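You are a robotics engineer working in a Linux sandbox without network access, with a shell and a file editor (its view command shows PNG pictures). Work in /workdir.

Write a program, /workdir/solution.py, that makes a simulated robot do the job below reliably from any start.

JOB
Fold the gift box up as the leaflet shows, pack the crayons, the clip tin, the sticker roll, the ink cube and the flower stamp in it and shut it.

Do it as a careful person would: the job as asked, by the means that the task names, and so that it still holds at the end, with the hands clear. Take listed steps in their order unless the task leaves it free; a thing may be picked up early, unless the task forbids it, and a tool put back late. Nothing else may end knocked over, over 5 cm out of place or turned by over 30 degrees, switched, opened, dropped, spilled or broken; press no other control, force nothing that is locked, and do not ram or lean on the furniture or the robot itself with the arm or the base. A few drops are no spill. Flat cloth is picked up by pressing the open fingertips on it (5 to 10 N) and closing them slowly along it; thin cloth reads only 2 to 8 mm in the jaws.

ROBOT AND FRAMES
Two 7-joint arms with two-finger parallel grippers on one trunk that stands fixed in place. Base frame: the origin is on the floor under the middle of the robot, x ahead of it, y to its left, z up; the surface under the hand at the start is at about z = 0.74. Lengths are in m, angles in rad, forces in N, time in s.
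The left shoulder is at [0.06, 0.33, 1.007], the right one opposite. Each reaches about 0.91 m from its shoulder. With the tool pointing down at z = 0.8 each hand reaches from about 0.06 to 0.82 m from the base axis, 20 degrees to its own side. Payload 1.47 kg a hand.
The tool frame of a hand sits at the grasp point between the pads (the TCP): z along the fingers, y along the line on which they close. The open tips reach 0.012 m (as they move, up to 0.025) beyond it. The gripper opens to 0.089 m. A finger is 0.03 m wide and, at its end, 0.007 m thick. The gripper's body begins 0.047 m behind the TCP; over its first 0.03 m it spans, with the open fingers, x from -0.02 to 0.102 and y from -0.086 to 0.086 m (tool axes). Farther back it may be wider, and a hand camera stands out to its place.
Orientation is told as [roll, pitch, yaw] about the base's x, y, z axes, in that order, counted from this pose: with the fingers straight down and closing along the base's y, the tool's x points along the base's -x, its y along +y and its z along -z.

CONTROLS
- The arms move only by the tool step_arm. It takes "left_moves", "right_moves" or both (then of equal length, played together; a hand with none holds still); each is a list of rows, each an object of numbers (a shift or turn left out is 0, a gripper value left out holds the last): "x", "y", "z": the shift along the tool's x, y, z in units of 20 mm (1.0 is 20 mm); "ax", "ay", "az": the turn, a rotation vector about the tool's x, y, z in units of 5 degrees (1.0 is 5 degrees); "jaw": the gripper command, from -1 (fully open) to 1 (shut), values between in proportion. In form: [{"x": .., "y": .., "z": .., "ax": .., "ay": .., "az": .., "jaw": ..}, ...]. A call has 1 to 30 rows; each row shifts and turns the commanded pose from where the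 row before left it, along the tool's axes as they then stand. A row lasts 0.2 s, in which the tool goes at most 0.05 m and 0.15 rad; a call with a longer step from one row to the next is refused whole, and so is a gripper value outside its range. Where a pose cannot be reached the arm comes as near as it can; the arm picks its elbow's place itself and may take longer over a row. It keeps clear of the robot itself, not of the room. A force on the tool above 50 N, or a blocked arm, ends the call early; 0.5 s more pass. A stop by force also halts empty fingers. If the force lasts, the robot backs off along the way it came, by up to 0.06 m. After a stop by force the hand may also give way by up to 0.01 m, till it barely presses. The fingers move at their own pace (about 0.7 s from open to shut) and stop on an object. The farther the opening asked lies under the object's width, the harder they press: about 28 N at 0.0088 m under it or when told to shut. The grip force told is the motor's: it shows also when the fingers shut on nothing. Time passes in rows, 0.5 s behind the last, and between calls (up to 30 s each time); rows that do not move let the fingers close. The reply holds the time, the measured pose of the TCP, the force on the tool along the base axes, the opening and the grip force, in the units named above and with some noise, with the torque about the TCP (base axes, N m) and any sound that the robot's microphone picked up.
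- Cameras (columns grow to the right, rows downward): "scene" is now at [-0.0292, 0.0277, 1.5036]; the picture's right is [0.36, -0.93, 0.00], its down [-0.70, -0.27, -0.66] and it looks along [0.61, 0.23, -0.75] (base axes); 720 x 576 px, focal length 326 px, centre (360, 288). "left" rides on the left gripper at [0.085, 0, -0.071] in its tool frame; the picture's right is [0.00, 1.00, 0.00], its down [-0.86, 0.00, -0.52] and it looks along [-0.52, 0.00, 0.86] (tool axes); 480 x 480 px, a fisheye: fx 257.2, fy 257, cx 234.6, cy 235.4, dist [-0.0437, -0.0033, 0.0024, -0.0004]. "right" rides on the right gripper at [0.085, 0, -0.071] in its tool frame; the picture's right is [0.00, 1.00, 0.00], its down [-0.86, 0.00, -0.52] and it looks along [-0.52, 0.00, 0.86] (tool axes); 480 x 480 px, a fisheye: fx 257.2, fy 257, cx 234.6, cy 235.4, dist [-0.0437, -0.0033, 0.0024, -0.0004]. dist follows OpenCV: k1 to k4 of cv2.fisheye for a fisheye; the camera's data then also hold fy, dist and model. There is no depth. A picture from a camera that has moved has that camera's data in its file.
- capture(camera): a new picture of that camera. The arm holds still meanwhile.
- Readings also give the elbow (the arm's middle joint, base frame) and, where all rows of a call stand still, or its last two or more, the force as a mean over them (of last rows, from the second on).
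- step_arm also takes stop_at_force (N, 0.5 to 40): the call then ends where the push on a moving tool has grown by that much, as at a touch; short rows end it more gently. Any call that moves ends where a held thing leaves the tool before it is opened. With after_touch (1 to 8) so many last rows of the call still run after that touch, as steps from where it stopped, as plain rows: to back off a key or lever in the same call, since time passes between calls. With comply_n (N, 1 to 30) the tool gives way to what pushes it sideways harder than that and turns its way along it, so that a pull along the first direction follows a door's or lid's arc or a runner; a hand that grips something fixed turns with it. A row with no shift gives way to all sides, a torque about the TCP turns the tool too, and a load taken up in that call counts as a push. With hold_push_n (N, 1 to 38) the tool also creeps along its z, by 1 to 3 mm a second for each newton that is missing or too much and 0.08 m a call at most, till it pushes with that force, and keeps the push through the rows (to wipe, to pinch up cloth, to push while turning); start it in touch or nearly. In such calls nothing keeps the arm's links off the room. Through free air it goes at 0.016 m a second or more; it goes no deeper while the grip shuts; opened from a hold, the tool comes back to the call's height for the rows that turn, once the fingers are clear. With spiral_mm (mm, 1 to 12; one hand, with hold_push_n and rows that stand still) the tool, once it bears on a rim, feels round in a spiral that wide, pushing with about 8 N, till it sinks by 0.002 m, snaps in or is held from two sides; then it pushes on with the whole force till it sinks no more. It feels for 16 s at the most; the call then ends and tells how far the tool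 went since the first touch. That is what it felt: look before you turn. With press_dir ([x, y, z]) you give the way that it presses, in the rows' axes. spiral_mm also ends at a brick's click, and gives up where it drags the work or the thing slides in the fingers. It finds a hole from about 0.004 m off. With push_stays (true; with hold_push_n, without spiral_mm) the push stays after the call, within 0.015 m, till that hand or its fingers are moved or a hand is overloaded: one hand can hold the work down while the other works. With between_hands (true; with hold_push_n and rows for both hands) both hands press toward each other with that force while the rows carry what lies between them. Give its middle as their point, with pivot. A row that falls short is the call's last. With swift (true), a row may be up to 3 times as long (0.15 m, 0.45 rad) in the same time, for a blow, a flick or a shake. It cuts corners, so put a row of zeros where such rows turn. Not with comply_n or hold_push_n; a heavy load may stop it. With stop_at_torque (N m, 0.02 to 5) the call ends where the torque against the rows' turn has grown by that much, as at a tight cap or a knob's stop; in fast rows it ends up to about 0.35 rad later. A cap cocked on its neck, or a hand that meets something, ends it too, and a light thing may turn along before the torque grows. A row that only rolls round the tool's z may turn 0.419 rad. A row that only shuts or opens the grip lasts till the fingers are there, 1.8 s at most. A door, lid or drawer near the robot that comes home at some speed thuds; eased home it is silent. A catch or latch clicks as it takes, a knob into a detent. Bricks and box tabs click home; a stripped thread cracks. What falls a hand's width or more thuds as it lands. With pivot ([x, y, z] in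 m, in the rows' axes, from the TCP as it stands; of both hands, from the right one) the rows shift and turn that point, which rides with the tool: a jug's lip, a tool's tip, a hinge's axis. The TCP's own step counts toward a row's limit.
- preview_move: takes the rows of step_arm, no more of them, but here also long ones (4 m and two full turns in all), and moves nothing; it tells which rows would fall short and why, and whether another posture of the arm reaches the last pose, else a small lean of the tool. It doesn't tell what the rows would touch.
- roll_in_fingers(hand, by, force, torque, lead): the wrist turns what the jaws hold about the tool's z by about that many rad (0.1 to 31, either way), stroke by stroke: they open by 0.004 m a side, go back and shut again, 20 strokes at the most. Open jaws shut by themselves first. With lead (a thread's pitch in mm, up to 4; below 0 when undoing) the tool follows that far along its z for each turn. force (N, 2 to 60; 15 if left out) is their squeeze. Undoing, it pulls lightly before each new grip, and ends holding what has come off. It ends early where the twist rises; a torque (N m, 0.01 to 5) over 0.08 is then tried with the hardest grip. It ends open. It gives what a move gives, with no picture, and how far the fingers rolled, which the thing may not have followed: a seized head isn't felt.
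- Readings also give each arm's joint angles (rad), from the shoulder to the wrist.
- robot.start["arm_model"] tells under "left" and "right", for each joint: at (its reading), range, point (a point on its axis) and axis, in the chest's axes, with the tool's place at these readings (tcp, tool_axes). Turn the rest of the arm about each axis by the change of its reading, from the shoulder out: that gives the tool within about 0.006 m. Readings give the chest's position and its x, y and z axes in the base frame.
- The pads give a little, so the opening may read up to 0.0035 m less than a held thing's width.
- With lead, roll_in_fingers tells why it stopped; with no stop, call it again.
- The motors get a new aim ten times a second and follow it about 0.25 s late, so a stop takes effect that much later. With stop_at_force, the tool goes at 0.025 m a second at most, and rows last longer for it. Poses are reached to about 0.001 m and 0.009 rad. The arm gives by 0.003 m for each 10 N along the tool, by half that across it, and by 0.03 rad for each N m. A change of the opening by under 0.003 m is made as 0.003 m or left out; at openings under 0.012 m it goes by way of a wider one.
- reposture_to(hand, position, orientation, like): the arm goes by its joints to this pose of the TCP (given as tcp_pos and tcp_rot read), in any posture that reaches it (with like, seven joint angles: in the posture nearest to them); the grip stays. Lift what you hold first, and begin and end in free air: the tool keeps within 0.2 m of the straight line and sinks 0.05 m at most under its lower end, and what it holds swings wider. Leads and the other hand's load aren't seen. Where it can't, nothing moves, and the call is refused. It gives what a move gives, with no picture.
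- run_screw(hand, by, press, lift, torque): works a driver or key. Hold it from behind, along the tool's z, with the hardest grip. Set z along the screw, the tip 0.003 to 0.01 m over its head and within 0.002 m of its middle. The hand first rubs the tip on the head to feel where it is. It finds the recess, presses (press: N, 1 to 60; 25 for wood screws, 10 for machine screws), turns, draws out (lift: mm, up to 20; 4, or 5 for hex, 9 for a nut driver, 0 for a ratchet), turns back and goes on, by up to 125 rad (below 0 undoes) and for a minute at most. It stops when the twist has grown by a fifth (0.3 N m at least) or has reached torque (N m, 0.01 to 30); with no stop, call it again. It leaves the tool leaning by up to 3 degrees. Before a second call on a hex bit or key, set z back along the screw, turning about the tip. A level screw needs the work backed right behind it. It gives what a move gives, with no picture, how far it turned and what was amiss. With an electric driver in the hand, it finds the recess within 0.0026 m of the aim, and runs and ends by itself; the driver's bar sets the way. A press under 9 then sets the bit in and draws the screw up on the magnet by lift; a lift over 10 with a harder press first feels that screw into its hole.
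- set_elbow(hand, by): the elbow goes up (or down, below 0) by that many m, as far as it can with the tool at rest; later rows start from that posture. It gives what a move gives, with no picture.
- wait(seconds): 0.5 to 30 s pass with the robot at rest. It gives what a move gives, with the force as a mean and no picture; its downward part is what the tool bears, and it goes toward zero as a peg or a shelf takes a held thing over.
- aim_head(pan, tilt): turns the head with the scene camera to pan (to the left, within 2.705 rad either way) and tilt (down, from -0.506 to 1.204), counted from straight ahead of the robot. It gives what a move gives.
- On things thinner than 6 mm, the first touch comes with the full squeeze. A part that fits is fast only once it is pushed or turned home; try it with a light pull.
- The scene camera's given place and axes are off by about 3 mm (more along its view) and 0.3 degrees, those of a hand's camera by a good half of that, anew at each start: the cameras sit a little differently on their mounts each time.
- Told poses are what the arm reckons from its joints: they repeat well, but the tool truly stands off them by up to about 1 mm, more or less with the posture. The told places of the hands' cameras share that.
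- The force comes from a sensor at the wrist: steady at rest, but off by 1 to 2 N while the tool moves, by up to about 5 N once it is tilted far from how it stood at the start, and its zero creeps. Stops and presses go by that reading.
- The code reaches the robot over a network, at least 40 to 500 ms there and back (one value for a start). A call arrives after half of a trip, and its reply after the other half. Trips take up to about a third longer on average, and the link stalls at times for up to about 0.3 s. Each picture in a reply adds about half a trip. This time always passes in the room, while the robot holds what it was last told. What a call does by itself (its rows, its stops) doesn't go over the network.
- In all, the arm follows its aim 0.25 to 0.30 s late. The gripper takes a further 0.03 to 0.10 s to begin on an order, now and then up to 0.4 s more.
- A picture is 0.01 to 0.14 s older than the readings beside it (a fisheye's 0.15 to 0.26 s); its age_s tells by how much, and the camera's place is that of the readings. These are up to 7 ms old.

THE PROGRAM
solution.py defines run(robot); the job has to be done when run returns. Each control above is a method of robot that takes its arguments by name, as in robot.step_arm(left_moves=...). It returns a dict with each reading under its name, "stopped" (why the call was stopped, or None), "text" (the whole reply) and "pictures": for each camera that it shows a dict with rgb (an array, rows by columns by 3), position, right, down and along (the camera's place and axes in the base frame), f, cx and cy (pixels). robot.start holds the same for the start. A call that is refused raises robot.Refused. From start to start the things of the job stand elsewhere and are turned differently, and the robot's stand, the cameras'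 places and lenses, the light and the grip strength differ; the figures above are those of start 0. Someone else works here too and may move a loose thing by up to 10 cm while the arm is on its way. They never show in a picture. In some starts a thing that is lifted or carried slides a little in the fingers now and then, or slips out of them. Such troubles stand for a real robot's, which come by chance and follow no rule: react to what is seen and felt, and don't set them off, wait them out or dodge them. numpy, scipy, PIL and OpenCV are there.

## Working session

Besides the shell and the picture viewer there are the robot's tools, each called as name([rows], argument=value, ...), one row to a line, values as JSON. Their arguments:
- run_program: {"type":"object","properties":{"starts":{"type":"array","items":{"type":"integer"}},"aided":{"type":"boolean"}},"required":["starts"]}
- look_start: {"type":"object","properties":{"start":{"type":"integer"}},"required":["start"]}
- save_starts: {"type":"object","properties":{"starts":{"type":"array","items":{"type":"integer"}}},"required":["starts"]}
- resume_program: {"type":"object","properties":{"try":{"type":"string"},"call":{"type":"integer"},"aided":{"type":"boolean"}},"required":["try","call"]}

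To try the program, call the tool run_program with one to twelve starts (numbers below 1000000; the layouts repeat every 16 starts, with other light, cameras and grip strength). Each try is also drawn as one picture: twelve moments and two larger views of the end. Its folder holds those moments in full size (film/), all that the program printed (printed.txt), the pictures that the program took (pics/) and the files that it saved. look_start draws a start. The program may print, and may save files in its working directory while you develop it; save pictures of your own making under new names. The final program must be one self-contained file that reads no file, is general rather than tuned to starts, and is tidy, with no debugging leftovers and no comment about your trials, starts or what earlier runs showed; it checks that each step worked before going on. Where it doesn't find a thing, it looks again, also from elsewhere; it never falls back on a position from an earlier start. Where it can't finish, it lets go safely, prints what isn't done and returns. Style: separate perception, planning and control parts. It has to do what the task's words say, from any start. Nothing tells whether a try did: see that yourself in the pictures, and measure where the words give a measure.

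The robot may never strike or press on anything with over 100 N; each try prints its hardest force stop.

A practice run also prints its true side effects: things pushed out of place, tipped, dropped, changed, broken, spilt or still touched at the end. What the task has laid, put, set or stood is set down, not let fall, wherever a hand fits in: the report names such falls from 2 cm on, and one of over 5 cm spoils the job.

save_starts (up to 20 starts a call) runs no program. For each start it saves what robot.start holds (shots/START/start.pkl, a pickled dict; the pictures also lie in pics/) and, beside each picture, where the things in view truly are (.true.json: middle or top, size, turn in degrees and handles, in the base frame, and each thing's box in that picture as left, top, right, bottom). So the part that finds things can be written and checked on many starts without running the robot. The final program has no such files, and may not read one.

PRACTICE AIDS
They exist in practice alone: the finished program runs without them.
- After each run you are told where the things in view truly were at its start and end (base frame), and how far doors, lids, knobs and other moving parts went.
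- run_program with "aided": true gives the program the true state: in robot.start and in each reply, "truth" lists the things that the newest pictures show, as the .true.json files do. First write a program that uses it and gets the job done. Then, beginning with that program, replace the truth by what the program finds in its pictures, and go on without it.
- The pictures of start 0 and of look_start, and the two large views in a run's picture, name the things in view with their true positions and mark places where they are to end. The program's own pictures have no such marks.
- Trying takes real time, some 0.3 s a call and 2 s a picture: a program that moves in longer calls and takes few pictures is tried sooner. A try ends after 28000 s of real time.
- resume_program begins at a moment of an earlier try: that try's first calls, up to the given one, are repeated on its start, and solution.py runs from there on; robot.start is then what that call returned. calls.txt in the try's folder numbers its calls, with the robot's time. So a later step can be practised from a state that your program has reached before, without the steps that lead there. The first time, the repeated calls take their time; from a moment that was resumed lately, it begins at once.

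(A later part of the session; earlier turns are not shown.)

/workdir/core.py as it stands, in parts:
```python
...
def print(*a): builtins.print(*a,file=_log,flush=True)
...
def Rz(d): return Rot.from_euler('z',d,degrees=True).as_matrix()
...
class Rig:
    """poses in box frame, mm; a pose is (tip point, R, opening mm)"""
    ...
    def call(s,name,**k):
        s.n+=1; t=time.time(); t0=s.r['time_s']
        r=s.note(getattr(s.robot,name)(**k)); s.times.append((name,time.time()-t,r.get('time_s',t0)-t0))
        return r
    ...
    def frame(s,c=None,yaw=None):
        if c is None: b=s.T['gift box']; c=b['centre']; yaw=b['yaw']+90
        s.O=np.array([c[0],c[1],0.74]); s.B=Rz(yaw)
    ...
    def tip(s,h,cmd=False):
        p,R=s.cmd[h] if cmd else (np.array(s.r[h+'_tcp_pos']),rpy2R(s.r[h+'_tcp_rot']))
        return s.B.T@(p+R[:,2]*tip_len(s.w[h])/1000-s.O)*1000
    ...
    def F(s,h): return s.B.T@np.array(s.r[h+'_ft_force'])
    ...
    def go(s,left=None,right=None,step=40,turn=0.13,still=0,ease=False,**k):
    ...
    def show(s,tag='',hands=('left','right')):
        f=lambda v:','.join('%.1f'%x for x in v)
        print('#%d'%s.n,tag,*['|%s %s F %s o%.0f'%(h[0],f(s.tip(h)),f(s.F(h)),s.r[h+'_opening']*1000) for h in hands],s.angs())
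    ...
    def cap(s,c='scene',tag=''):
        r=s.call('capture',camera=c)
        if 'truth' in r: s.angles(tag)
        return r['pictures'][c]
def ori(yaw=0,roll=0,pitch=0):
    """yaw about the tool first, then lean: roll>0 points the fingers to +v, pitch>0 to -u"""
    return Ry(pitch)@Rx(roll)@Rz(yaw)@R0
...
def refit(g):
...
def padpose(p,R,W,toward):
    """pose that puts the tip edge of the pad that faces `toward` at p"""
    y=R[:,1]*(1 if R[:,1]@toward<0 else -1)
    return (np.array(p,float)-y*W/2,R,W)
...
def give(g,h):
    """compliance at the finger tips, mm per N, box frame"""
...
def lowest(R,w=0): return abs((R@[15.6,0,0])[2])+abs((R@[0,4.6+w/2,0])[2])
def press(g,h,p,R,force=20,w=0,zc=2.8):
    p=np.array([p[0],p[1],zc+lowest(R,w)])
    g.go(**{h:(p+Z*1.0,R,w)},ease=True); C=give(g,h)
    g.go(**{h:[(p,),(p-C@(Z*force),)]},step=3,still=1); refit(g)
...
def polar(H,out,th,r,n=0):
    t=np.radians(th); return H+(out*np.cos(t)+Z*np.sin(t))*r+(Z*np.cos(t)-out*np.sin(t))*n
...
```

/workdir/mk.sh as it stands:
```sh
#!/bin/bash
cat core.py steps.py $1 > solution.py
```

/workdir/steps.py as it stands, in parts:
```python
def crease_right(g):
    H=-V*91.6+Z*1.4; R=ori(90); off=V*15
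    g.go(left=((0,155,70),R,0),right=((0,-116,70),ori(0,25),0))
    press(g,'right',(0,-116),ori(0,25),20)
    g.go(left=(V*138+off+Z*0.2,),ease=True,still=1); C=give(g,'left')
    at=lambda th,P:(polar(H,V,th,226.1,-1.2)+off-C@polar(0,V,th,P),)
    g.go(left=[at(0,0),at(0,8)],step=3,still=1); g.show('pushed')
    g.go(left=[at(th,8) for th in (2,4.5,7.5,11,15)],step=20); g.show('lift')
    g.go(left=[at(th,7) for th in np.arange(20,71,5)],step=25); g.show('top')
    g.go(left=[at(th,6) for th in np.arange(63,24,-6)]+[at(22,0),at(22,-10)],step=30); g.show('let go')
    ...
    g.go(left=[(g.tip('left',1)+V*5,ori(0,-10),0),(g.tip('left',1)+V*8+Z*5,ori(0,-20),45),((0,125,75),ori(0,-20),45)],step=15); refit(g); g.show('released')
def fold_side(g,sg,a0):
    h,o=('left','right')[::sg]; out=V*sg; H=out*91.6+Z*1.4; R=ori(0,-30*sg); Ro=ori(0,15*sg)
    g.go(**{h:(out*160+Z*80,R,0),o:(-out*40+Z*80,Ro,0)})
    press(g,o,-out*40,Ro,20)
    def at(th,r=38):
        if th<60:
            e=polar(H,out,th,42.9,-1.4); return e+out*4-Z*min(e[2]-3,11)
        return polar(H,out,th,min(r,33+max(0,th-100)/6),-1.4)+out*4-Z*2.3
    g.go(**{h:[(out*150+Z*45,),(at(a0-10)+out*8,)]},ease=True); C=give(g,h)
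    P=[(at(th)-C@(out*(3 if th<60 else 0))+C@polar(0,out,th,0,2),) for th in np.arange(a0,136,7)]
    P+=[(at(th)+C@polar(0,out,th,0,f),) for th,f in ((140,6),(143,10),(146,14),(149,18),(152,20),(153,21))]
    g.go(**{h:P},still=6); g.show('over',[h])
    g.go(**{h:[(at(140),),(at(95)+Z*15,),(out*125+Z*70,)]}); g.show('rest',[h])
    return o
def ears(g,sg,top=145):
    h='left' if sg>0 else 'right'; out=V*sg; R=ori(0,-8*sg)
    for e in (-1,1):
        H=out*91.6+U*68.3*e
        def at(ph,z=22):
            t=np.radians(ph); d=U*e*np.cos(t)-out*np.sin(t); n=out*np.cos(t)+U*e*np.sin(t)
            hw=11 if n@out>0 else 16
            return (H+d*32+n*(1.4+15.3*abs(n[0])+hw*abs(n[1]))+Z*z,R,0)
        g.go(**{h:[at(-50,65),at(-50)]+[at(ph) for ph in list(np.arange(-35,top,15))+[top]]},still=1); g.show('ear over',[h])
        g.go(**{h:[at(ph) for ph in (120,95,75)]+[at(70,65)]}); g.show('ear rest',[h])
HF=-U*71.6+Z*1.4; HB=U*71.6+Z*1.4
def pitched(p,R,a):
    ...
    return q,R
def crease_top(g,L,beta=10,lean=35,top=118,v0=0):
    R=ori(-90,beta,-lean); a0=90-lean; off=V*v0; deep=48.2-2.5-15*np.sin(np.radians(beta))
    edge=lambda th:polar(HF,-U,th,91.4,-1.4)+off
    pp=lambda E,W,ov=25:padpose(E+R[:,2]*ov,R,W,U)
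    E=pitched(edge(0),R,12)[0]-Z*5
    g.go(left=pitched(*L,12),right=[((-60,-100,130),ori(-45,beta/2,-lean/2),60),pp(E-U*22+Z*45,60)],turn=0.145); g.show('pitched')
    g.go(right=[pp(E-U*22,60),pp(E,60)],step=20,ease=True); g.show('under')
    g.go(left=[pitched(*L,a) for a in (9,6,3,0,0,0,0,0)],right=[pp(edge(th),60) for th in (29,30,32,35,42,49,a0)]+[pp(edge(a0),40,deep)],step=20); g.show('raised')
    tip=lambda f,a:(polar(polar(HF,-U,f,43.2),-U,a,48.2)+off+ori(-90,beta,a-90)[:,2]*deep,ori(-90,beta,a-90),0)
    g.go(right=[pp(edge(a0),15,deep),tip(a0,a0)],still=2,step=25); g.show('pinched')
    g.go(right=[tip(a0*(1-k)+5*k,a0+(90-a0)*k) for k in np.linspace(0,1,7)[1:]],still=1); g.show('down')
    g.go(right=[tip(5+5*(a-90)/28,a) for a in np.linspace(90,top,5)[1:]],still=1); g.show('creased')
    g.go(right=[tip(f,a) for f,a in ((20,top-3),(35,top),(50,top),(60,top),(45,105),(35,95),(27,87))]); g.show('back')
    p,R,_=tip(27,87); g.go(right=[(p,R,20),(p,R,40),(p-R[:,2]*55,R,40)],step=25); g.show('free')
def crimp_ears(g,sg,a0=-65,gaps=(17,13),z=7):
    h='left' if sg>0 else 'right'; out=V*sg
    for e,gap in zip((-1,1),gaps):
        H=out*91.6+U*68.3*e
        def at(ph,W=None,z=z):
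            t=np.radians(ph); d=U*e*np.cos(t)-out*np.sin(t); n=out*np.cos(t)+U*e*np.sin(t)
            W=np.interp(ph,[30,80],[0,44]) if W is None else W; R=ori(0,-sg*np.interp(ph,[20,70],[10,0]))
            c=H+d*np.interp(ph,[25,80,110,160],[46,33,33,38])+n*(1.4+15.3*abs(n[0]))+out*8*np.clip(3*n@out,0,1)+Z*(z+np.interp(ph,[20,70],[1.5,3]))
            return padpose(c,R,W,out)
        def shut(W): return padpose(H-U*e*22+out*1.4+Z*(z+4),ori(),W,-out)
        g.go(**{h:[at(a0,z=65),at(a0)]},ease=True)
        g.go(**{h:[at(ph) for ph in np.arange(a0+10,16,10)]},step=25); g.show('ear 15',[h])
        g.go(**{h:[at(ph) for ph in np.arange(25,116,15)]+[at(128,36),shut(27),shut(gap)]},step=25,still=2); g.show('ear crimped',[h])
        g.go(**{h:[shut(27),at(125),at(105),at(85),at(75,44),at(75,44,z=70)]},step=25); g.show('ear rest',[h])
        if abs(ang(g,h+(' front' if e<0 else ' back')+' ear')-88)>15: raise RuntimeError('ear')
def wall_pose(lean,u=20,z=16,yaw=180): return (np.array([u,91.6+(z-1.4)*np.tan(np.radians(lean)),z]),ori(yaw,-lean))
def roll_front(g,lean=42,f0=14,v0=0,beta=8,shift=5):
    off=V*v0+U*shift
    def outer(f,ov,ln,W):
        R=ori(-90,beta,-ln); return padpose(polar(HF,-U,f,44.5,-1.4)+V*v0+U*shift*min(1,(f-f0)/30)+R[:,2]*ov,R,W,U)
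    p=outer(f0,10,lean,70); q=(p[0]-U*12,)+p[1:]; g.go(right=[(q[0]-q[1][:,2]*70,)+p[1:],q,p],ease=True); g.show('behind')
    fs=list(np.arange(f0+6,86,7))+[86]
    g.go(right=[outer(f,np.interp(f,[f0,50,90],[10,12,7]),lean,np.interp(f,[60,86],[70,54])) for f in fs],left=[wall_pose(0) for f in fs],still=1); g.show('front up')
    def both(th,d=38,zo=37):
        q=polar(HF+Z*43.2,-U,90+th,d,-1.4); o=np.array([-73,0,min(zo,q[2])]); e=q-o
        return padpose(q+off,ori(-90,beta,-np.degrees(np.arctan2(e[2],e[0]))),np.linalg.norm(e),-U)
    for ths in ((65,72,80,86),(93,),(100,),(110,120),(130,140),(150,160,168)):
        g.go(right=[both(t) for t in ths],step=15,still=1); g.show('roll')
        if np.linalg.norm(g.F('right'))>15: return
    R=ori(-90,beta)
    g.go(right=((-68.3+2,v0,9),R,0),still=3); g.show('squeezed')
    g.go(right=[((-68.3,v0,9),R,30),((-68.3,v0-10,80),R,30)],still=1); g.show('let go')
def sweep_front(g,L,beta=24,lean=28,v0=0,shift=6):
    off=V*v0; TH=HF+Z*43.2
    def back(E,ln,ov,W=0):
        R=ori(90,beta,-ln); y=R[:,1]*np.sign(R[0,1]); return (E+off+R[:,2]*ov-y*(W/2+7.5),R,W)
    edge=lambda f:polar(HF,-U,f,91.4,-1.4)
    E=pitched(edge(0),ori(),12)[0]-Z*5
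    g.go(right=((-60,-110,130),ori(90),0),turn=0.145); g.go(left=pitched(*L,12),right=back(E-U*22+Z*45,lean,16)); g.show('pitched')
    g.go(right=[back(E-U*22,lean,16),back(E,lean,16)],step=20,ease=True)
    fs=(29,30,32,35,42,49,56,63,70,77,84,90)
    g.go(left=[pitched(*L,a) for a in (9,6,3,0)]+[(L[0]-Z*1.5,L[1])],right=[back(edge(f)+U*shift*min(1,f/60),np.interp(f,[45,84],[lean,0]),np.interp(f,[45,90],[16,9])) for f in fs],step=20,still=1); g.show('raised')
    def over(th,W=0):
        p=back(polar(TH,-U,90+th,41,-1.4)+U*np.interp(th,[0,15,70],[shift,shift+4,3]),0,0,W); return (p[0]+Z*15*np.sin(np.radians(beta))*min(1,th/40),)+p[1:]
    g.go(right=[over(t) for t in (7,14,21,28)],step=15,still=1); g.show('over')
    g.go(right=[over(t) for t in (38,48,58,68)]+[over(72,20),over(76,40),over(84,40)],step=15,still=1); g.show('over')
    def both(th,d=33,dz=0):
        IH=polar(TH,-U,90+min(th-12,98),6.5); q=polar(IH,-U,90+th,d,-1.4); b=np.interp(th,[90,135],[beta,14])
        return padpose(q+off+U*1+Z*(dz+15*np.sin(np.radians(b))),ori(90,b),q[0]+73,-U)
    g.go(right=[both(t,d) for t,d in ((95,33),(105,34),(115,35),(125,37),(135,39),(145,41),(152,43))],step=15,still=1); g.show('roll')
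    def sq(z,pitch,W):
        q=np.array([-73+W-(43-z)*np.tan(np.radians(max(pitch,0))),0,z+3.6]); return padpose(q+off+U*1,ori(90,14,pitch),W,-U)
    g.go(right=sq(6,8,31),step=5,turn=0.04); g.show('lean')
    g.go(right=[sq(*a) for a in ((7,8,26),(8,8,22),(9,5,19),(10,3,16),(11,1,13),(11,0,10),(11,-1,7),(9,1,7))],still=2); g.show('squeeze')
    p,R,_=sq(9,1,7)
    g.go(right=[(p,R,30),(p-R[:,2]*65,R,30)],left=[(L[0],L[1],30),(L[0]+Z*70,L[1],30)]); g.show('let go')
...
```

View /workdir/tmp/a.png

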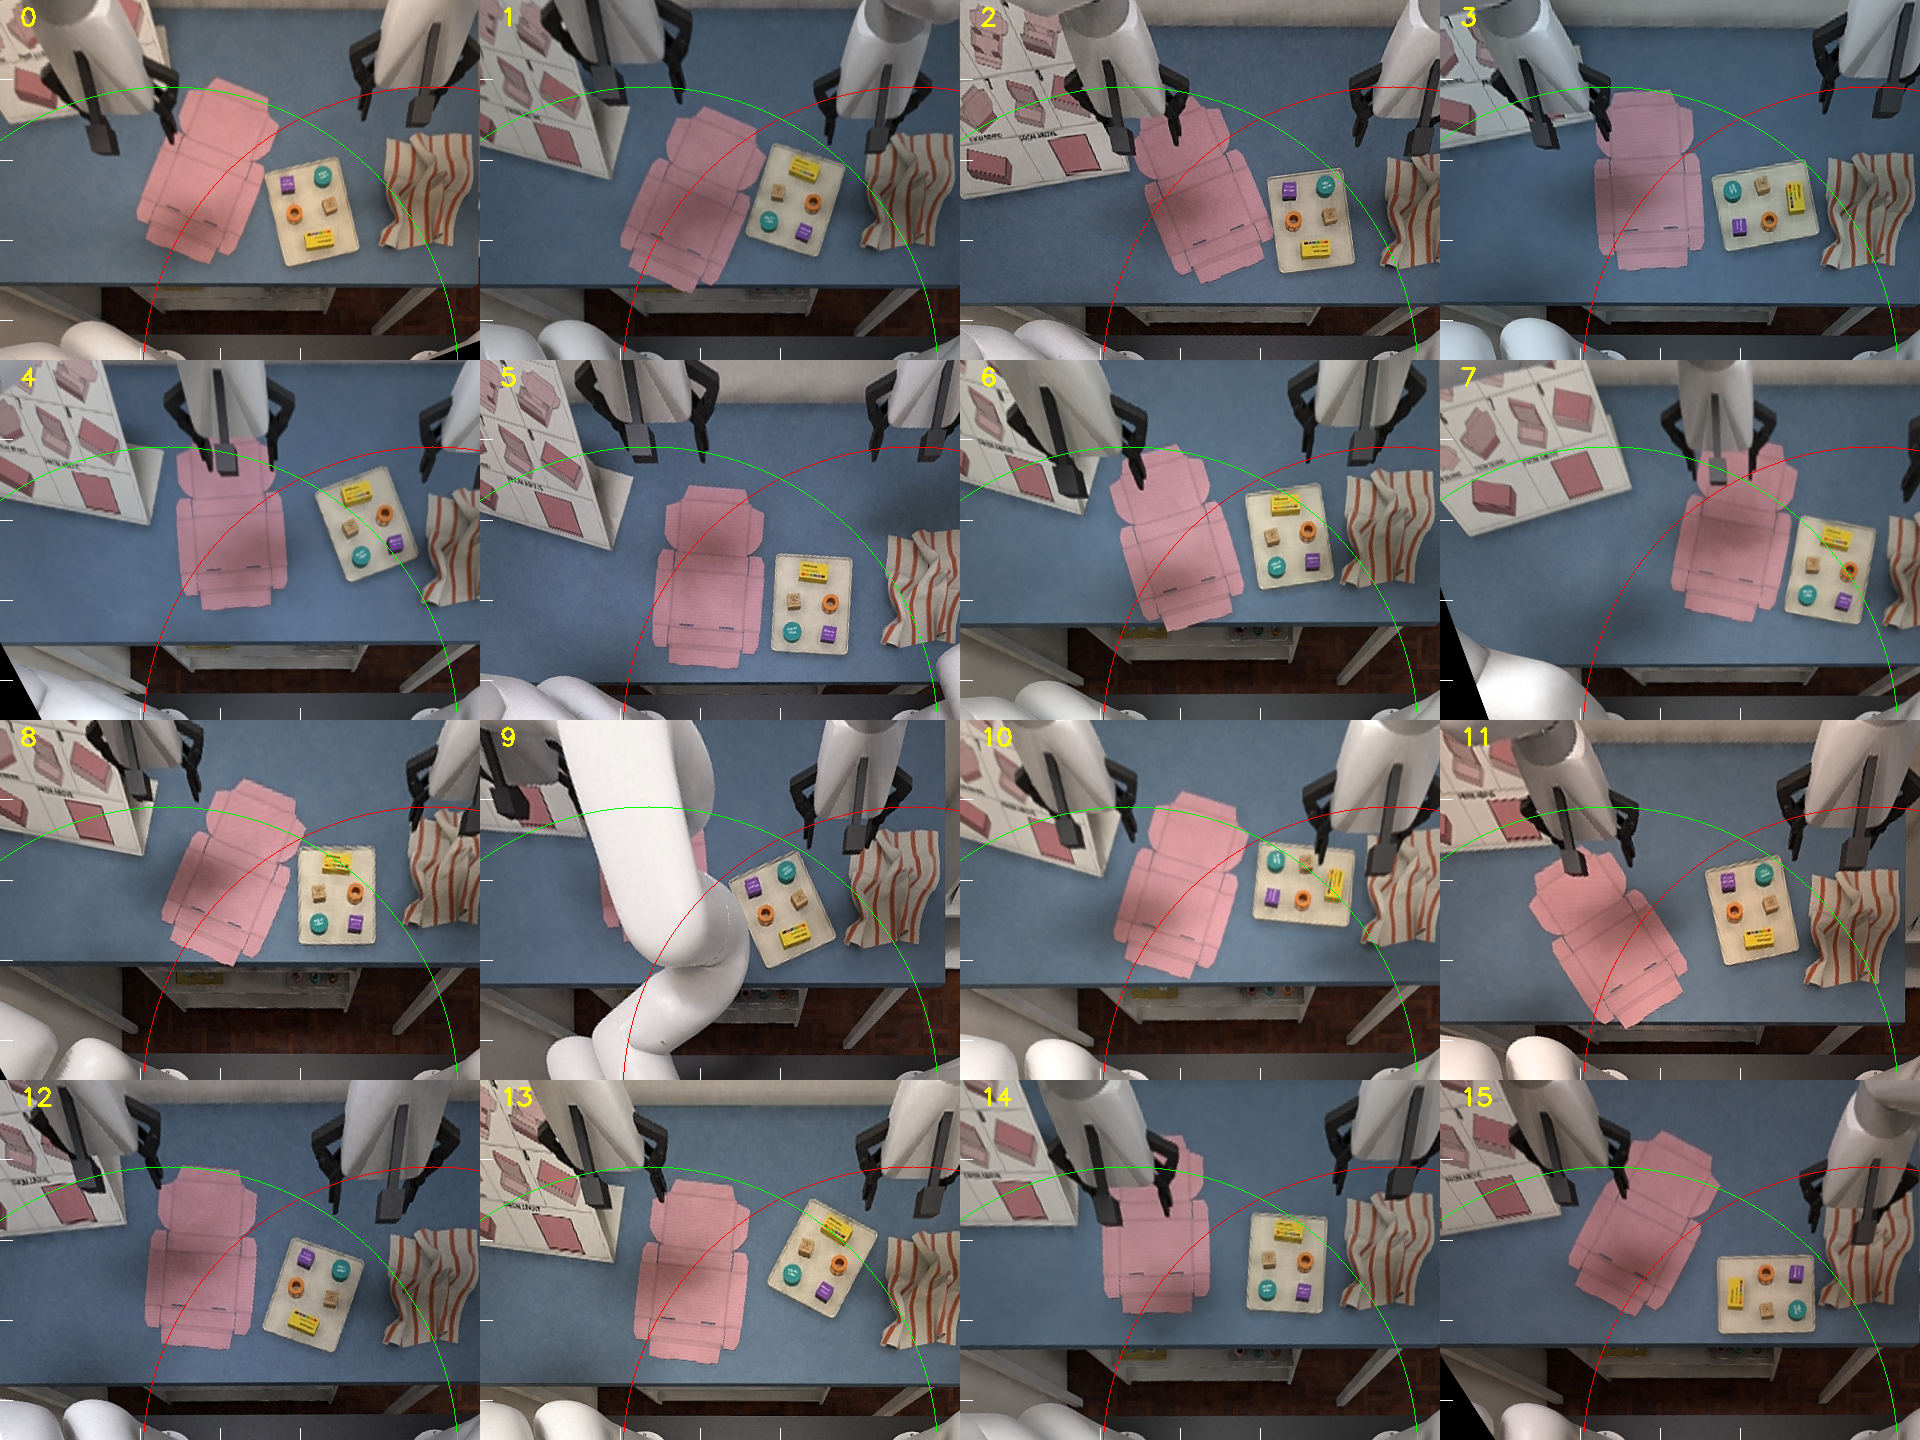

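```bash
cd /workdir; python3 -c "
import pickle,numpy as np
np.set_printoptions(precision=2,suppress=True,linewidth=220)
for s in range(16):
    st=pickle.load(open(f'shots/{s}/start.pkl','rb'))
    print(s,*[np.array(st[k]) for k in ('left_tcp_pos','left_joint angles','left_elbow','right_tcp_pos','right_joint angles','right_elbow','head pan, tilt')])
print(st.keys()); print(st['arm_model']['left'])
print({k:v for k,v in st['pictures']['right'].items() if k!='rgb'})
"
```

```text
0 [0.39 0.25 1.06] [ 0.61 -0.5  -0.29  2.23 -0.14  1.4  -2.76] [-0.01  0.4   1.29] [ 0.44 -0.14  1.04] [ 1.46 -0.3  -0.87  2.01 -0.24  1.33 -2.48] [ 0.09 -0.39  1.3 ] [0.36 0.85]
1 [0.42 0.19 1.08] [ 1.11 -0.4  -0.6   2.03 -0.23  1.46 -2.57] [0.05 0.41 1.29] [ 0.44 -0.13  0.99] [ 0.73 -0.14 -0.23  2.12 -0.04  1.16 -2.63] [ 0.08 -0.33  1.3 ] [0.25 0.98]
2 [0.42 0.19 1.01] [ 0.67 -0.3  -0.26  2.22 -0.08  1.21 -2.69] [0.04 0.36 1.3 ] [ 0.41 -0.21  1.02] [ 1.39 -0.57 -0.85  2.22 -0.43  1.35 -2.42] [ 0.07 -0.47  1.27] [0.13 1.01]
3 [0.45 0.28 0.99] [ 1.33 -0.58 -1.    2.23 -0.5   1.29 -2.58] [0.07 0.47 1.27] [ 0.43 -0.17  1.06] [ 1.47 -0.45 -0.87  2.03 -0.34  1.42 -2.43] [ 0.09 -0.43  1.29] [0.11 0.98]
4 [0.45 0.09 1.04] [ 0.5  -0.06  0.05  1.91  0.    1.29 -2.6 ] [0.09 0.31 1.3 ] [ 0.45 -0.25  1.02] [ 1.54 -0.67 -1.06  2.13 -0.58  1.41 -2.45] [ 0.1  -0.49  1.25] [-0.06  0.92]
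5 [0.43 0.16 1.06] [ 0.69 -0.25 -0.24  2.04 -0.06  1.35 -2.67] [0.05 0.35 1.3 ] [ 0.51 -0.21  0.99] [-1.23  0.55  1.75  1.98 -0.56  1.31 -2.44] [ 0.16 -0.45  1.26] [0.23 1.18]
6 [0.4  0.22 1.06] [ 0.64 -0.42 -0.28  2.17 -0.12  1.38 -2.73] [0.01 0.39 1.3 ] [ 0.45 -0.12  1.06] [ 0.75 -0.14 -0.24  1.93 -0.03  1.35 -2.62] [ 0.07 -0.33  1.3 ] [0.05 0.94]
7 [0.5  0.03 0.98] [ 0.22  0.22  0.43  1.76 -0.1   1.18 -2.46] [0.16 0.29 1.28] [ 0.36 -0.29  1.08] [ 1.01 -0.74 -0.57  2.21 -0.37  1.59 -2.58] [-0.   -0.49  1.25] [-0.21  0.95]
8 [0.55 0.22 0.99] [ 2.09 -0.57 -1.6   1.83 -0.59  1.34 -2.5 ] [0.19 0.44 1.25] [ 0.48 -0.24  1.01] [ 1.83 -0.83 -1.21  2.02 -0.76  1.51 -2.32] [ 0.16 -0.51  1.22] [-0.18  0.88]
9 [0.51 0.39 1.  ] [ 1.18  1.13 -1.96  1.94  1.01  1.73  2.24] [0.2  0.11 1.15] [ 0.46 -0.08  1.  ] [ 0.46 -0.03  0.1   1.98  0.    1.19 -2.58] [ 0.1  -0.31  1.3 ] [0.53 1.01]
10 [0.47 0.26 1.01] [ 1.48 -0.57 -1.09  2.12 -0.51  1.34 -2.54] [0.09 0.47 1.27] [ 0.37 -0.13  1.07] [ 1.06 -0.42 -0.4   2.11 -0.16  1.43 -2.42] [ 0.04 -0.41  1.29] [0.14 0.95]
11 [0.44 0.25 0.99] [ 1.37 -0.58 -0.97  2.26 -0.49  1.27 -2.5 ] [0.07 0.47 1.27] [ 0.38 -0.11  1.07] [ 0.97 -0.34 -0.31  2.08 -0.1   1.39 -2.44] [ 0.04 -0.38  1.3 ] [0.38 0.99]
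12 [0.47 0.28 1.02] [ 1.3  -0.47 -0.99  2.1  -0.4   1.33 -2.68] [0.07 0.44 1.28] [ 0.38 -0.09  1.07] [ 0.81 -0.27 -0.14  2.01 -0.04  1.4  -2.47] [ 0.05 -0.36  1.3 ] [0.18 0.99]
13 [0.45 0.23 1.02] [ 1.3  -0.45 -0.89  2.13 -0.36  1.32 -2.59] [0.07 0.43 1.28] [ 0.42 -0.19  1.04] [ 1.42 -0.5  -0.85  2.12 -0.37  1.38 -2.43] [ 0.08 -0.44  1.28] [0.   0.94]
14 [0.42 0.19 1.04] [ 0.68 -0.33 -0.27  2.16 -0.09  1.3  -2.7 ] [0.03 0.37 1.3 ] [ 0.43 -0.16  1.06] [ 1.48 -0.42 -0.87  2.02 -0.33  1.41 -2.44] [ 0.09 -0.42  1.29] [0.1  0.93]
15 [0.48 0.23 1.01] [ 1.59 -0.49 -1.16  2.07 -0.46  1.31 -2.53] [0.11 0.45 1.28] [ 0.43 -0.18  1.  ] [ 1.43 -0.46 -0.89  2.2  -0.37  1.26 -2.43] [ 0.09 -0.44  1.28] [-0.07  0.78]
dict_keys(['stopped', 'text', 'time_s', 'left_tcp_pos', 'left_tcp_rot', 'left_ft_force', 'left_moment', 'left_opening', 'left_gripper_force', 'left_joint angles', 'left_elbow', 'right_tcp_pos', 'right_tcp_rot', 'right_ft_force', 'right_moment', 'right_opening', 'right_gripper_force', 'right_joint angles', 'right_elbow', 'chest position', 'chest axes', 'head pan, tilt', 'pictures', 'arm_model'])
{'at': [1.59279, -0.48799, -1.16309, 2.06839, -0.46007, 1.3062, -2.53457], 'range': [[-3.05433, 3.05433], [-2.02458, 2.05949], [-3.05433, 3.05433], [-0.05236, 3.15905], [-3.05433, 3.05433], [-1.65806, 3.10669], [-3.05433, 3.05433]], 'point': [[0.06, 0.33, 0.0], [0.06, 0.33, 0.0], [0.063, 0.4673, 0.2588], [0.1108, 0.4479, 0.2686], [0.4174, 0.278, 0.2472], [0.4174, 0.278, 0.2472], [0.4801, 0.2345, 0.1504]], 'axis': [[0.0, 0.0, -1.0], [0.9998, -0.0221, 0.0], [-0.0103, -0.4687, -0.8833], [0.4143, 0.802, -0.4304], [-0.7948, 0.5492, 0.2582], [0.5681, 0.8229, -0.0015], [-0.0019, 0.0031, 1.0]], 'slides': [False, False, False, False, False, False, False], 'tcp': [0.4804, 0.234, 0.0006], 'tool_axes':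 [[-1.0, -0.0028, -0.0019], [-0.0028, 1.0, -0.0032], [0.0019, -0.0031, -1.0]]}
{'position': array([ 0.34, -0.18,  1.07]), 'right': array([-0.,  1., -0.]), 'down': array([0.86, 0.  , 0.52]), 'along': array([ 0.52, -0.  , -0.86]), 'f': 257.2, 'cx': 234.6, 'cy': 235.4, 'fy': 257.0, 'dist': array([-0.04, -0.  ,  0.  , -0.  ]), 'model': 'fisheye', 'age_s': 0.181}
```

```bash
cd /workdir; python3 - <<'EOF'
s=open('steps.py').read()
a=s.index('def crease_right'); b=s.index('def fold_side')
new='''def seek(g,h,d,force,F0,step=1.2,tries=6):
    C=give(g,h)
    for _ in range(tries):
        f=-(g.F(h)-F0)@d
        if abs(f-force)<0.25*force+0.2: return True
        g.go(**{h:(g.tip(h,1)+(C@d*(force-f) if f>0.6 else d*step),)},still=2)
    return False
def frame_yaw(g): return np.degrees(np.arctan2(g.B[1,0],g.B[0,0]))
def slide2(g,path,N=11):
    H={'left':(np.array([0,114.,0]),ori(0,-10)),'right':(np.array([0,-114.,0]),ori(0,25))}
    for h,(p,R) in H.items(): p[2]=2.8+lowest(R)
    g.go(**{h:(p+Z*70,R,0) for h,(p,R) in H.items()}); g.go(**{h:(p+Z*1.0,) for h,(p,R) in H.items()},ease=True)
    off={h:give(g,h)@(Z*N) for h in H}
    g.go(**{h:[(p,),(p-off[h],)] for h,(p,R) in H.items()},step=3,still=1); g.show('pressed')
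    P={h:[] for h in H}; d0=np.zeros(3); y0=0
    for x,y,yaw in path:
        d1=g.B.T@(np.array([x,y,0.74])-g.O)*1000; y1=yaw-frame_yaw(g); n=int(max(np.linalg.norm(d1-d0)/12,abs(y1-y0)/3.5))+1
        for k in range(1,n+1):
            Q=Rz(y0+(y1-y0)*k/n)
            for h,(p,R) in H.items(): P[h].append((Q@p+d0+(d1-d0)*k/n-off[h],Q@R))
        d0,y0=d1,y1
    g.go(**P,still=1); g.show('slid')
    g.go(**{h:[(g.tip(h),),(g.tip(h)+Z*60,)] for h in H},step=20)
def crease_right(g,top=48):
    H=-V*91.6+Z*1.4; R=ori(0,-4)
    g.go(left=padpose((0,141,50),R,89,-V),right=((0,-116,60),ori(0,25),0))
    press(g,'right',(0,-116),ori(0,25),20)
    g.go(left=padpose((0,141,2),R,89,-V),ease=True,still=2); F0=g.F('left')
    seek(g,'left',-Z,1.5,F0); g.show('table'); z=g.tip('left')[2]; C=give(g,'left')
    p=padpose((0,134.5,0),R,89,-V)[0]; p[2]=z
    g.go(left=[(p,),(p-C@V*3,)],step=3,still=2); g.show('edge'); seek(g,'left',-V,6,F0); g.show('pushed')
    p=g.tip('left'); e=lambda th:polar(H,V,th,226.1,-1.0)
    at=lambda th,P:(p+e(th)-e(0)-C@polar(0,V,th,P),)
    g.go(left=[at(th,6) for th in (1,2.5,4.5,7.5,11,15)],step=20); g.show('lift')
    g.go(left=[at(th,6) for th in np.linspace(20,top,7)],step=25); g.show('top')
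    g.go(left=[at(th,5) for th in np.arange(top-6,19,-6)]+[at(18,0),at(18,-20)],step=30); g.show('let go')
def pinch_left(g,goal,top=70):
    H=-V*91.6+Z*1.4; R=ori(0,-40); pp=lambda th,r,W:padpose(polar(H,V,th,r,-1.4),R,W,-V)
    g.go(left=[pp(13,250,89),pp(3.5,245,89),pp(3.5,225,89),pp(5,202,89)],turn=0.145); g.show('under')
    g.go(left=[pp(th,202,89) for th in np.arange(8,51,6)]+[pp(50,202,45),pp(50,202,15)],step=25); g.show('scooped')
    g.go(left=((polar(H,V,50,202)),R,0),still=2); g.show('pinched')
    g.go(left=[(polar(H,V,th,202),ori(0,th-90),0) for th in list(np.arange(55,top+1,5))+list(np.arange(top-5,49,-5))]); g.show('creased')
    p=g.tip('right'); g.go(right=[(p,),(p+[0,0,12],),(p+[0,-25,70],)],step=15); g.show('free')
    y0=frame_yaw(g); d=g.B.T@(np.r_[goal[:2],0.74]-g.O)*1000; dy=goal[2]-y0; P=[]
    for f in np.linspace(0,1,13)[1:]:
        c=polar(H,V,50*(1-f)+0.3,183.2); a=50+45*f; Q=Rz(dy*f)
        P.append((Q@polar(c,V,a,18.8)+d*f,Q@ori(0,a-90),0))
    g.go(left=P); g.frame(goal[:2],goal[2]); g.show('folded')
    g.go(left=[(g.tip('left',1)+V*5,ori(0,-10),0),(g.tip('left',1)+V*8+Z*5,ori(0,-20),45),((0,125,75),ori(0,-20),45)],step=15); g.show('released')
LOOK=((-20,-110,210),ori(0,15),89)
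def look(g,tag,pose=LOOK):
    g.go(right=pose,turn=0.145); cam=g.cap('right',tag); g.shots.append((tag,cam,dict(g.last_truth),(g.O.copy(),frame_yaw(g)),{k:v for k,v in g.r.items() if k not in('pictures','truth')})); pickle.dump(g.shots,open('shots.pkl','wb')); refit(g)
def home(g):
    g.O=np.array([0,0,0.74]); g.B=np.eye(3)
    g.go(left=((360,450,350),ori(),89),right=((380,-330,350),ori(),89))
    for h in ('left','right'): print(h,g.r[h+'_joint angles'],np.array(g.r[h+'_elbow'])*1000)
    g.call('aim_head',pan=0.2,tilt=0.95)
'''
s=s[:a]+new+s[b:]
a=s.index('def ears('); b=s.index('HF=-U*71.6'); s=s[:a]+s[b:]
a=s.index('def crease_top('); b=s.index('def crimp_ears'); s=s[:a]+s[b:]
a=s.index('def roll_front('); b=s.index('def sweep_front'); s=s[:a]+s[b:]
open('steps.py','w').write(s)
EOF
cat > e16.py <<'EOF'
GOALS={(524,244):[(.44,.27,-10),(.44,.26,-2)],(454,232):[(.43,.26,-8)],(474,124):[(.42,.15,5)],(494,227):[(.44,.24,0)],(542,170):[(.44,.16,0)],(398,176):[(.41,.19,-2)],(500,193):[(.44,.2,0)],(525,20):[(.45,.09,-3)],
(564,188):[(.48,.2,-10),(.48,.18,0)],(616,320):[(.44,.30,0)],(533,209):[(.44,.2,-2)],(408,306):[(.43,.26,0)],(497,250):[(.44,.27,-2)],(464,218):[(.43,.205,-2)],(588,259):[(.44,.21,0)],(594,256):[(.5,.3,-20),(.44,.24,0)]}
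def run(robot):
    g=Rig(robot); g.shots=[]; home(g); cam=g.cap('scene'); g.shots.append(('map',cam,dict(g.last_truth),None,None))
    c=np.array(g.T['gift box']['centre'][:2])*1000; path=GOALS[min(GOALS,key=lambda k:np.hypot(*(c-k)))]; goal=path[-1]
    g.frame(); refit(g); slide2(g,path); g.frame(goal[:2],goal[2]); g.go(left=((-20,200,150),ori(0,-10),89))
    look(g,'flat0'); look(g,'flat1',((60,-60,200),ori(-90,20),89)); look(g,'flat2',((40,-90,220),ori(-170,15),89)); look(g,'flat3',((20,-60,220),ori(40,15),89))
    crease_right(g); pinch_left(g,goal); look(g,'creased')
EOF
./mk.sh e16.py
```

```text
(no output)
```

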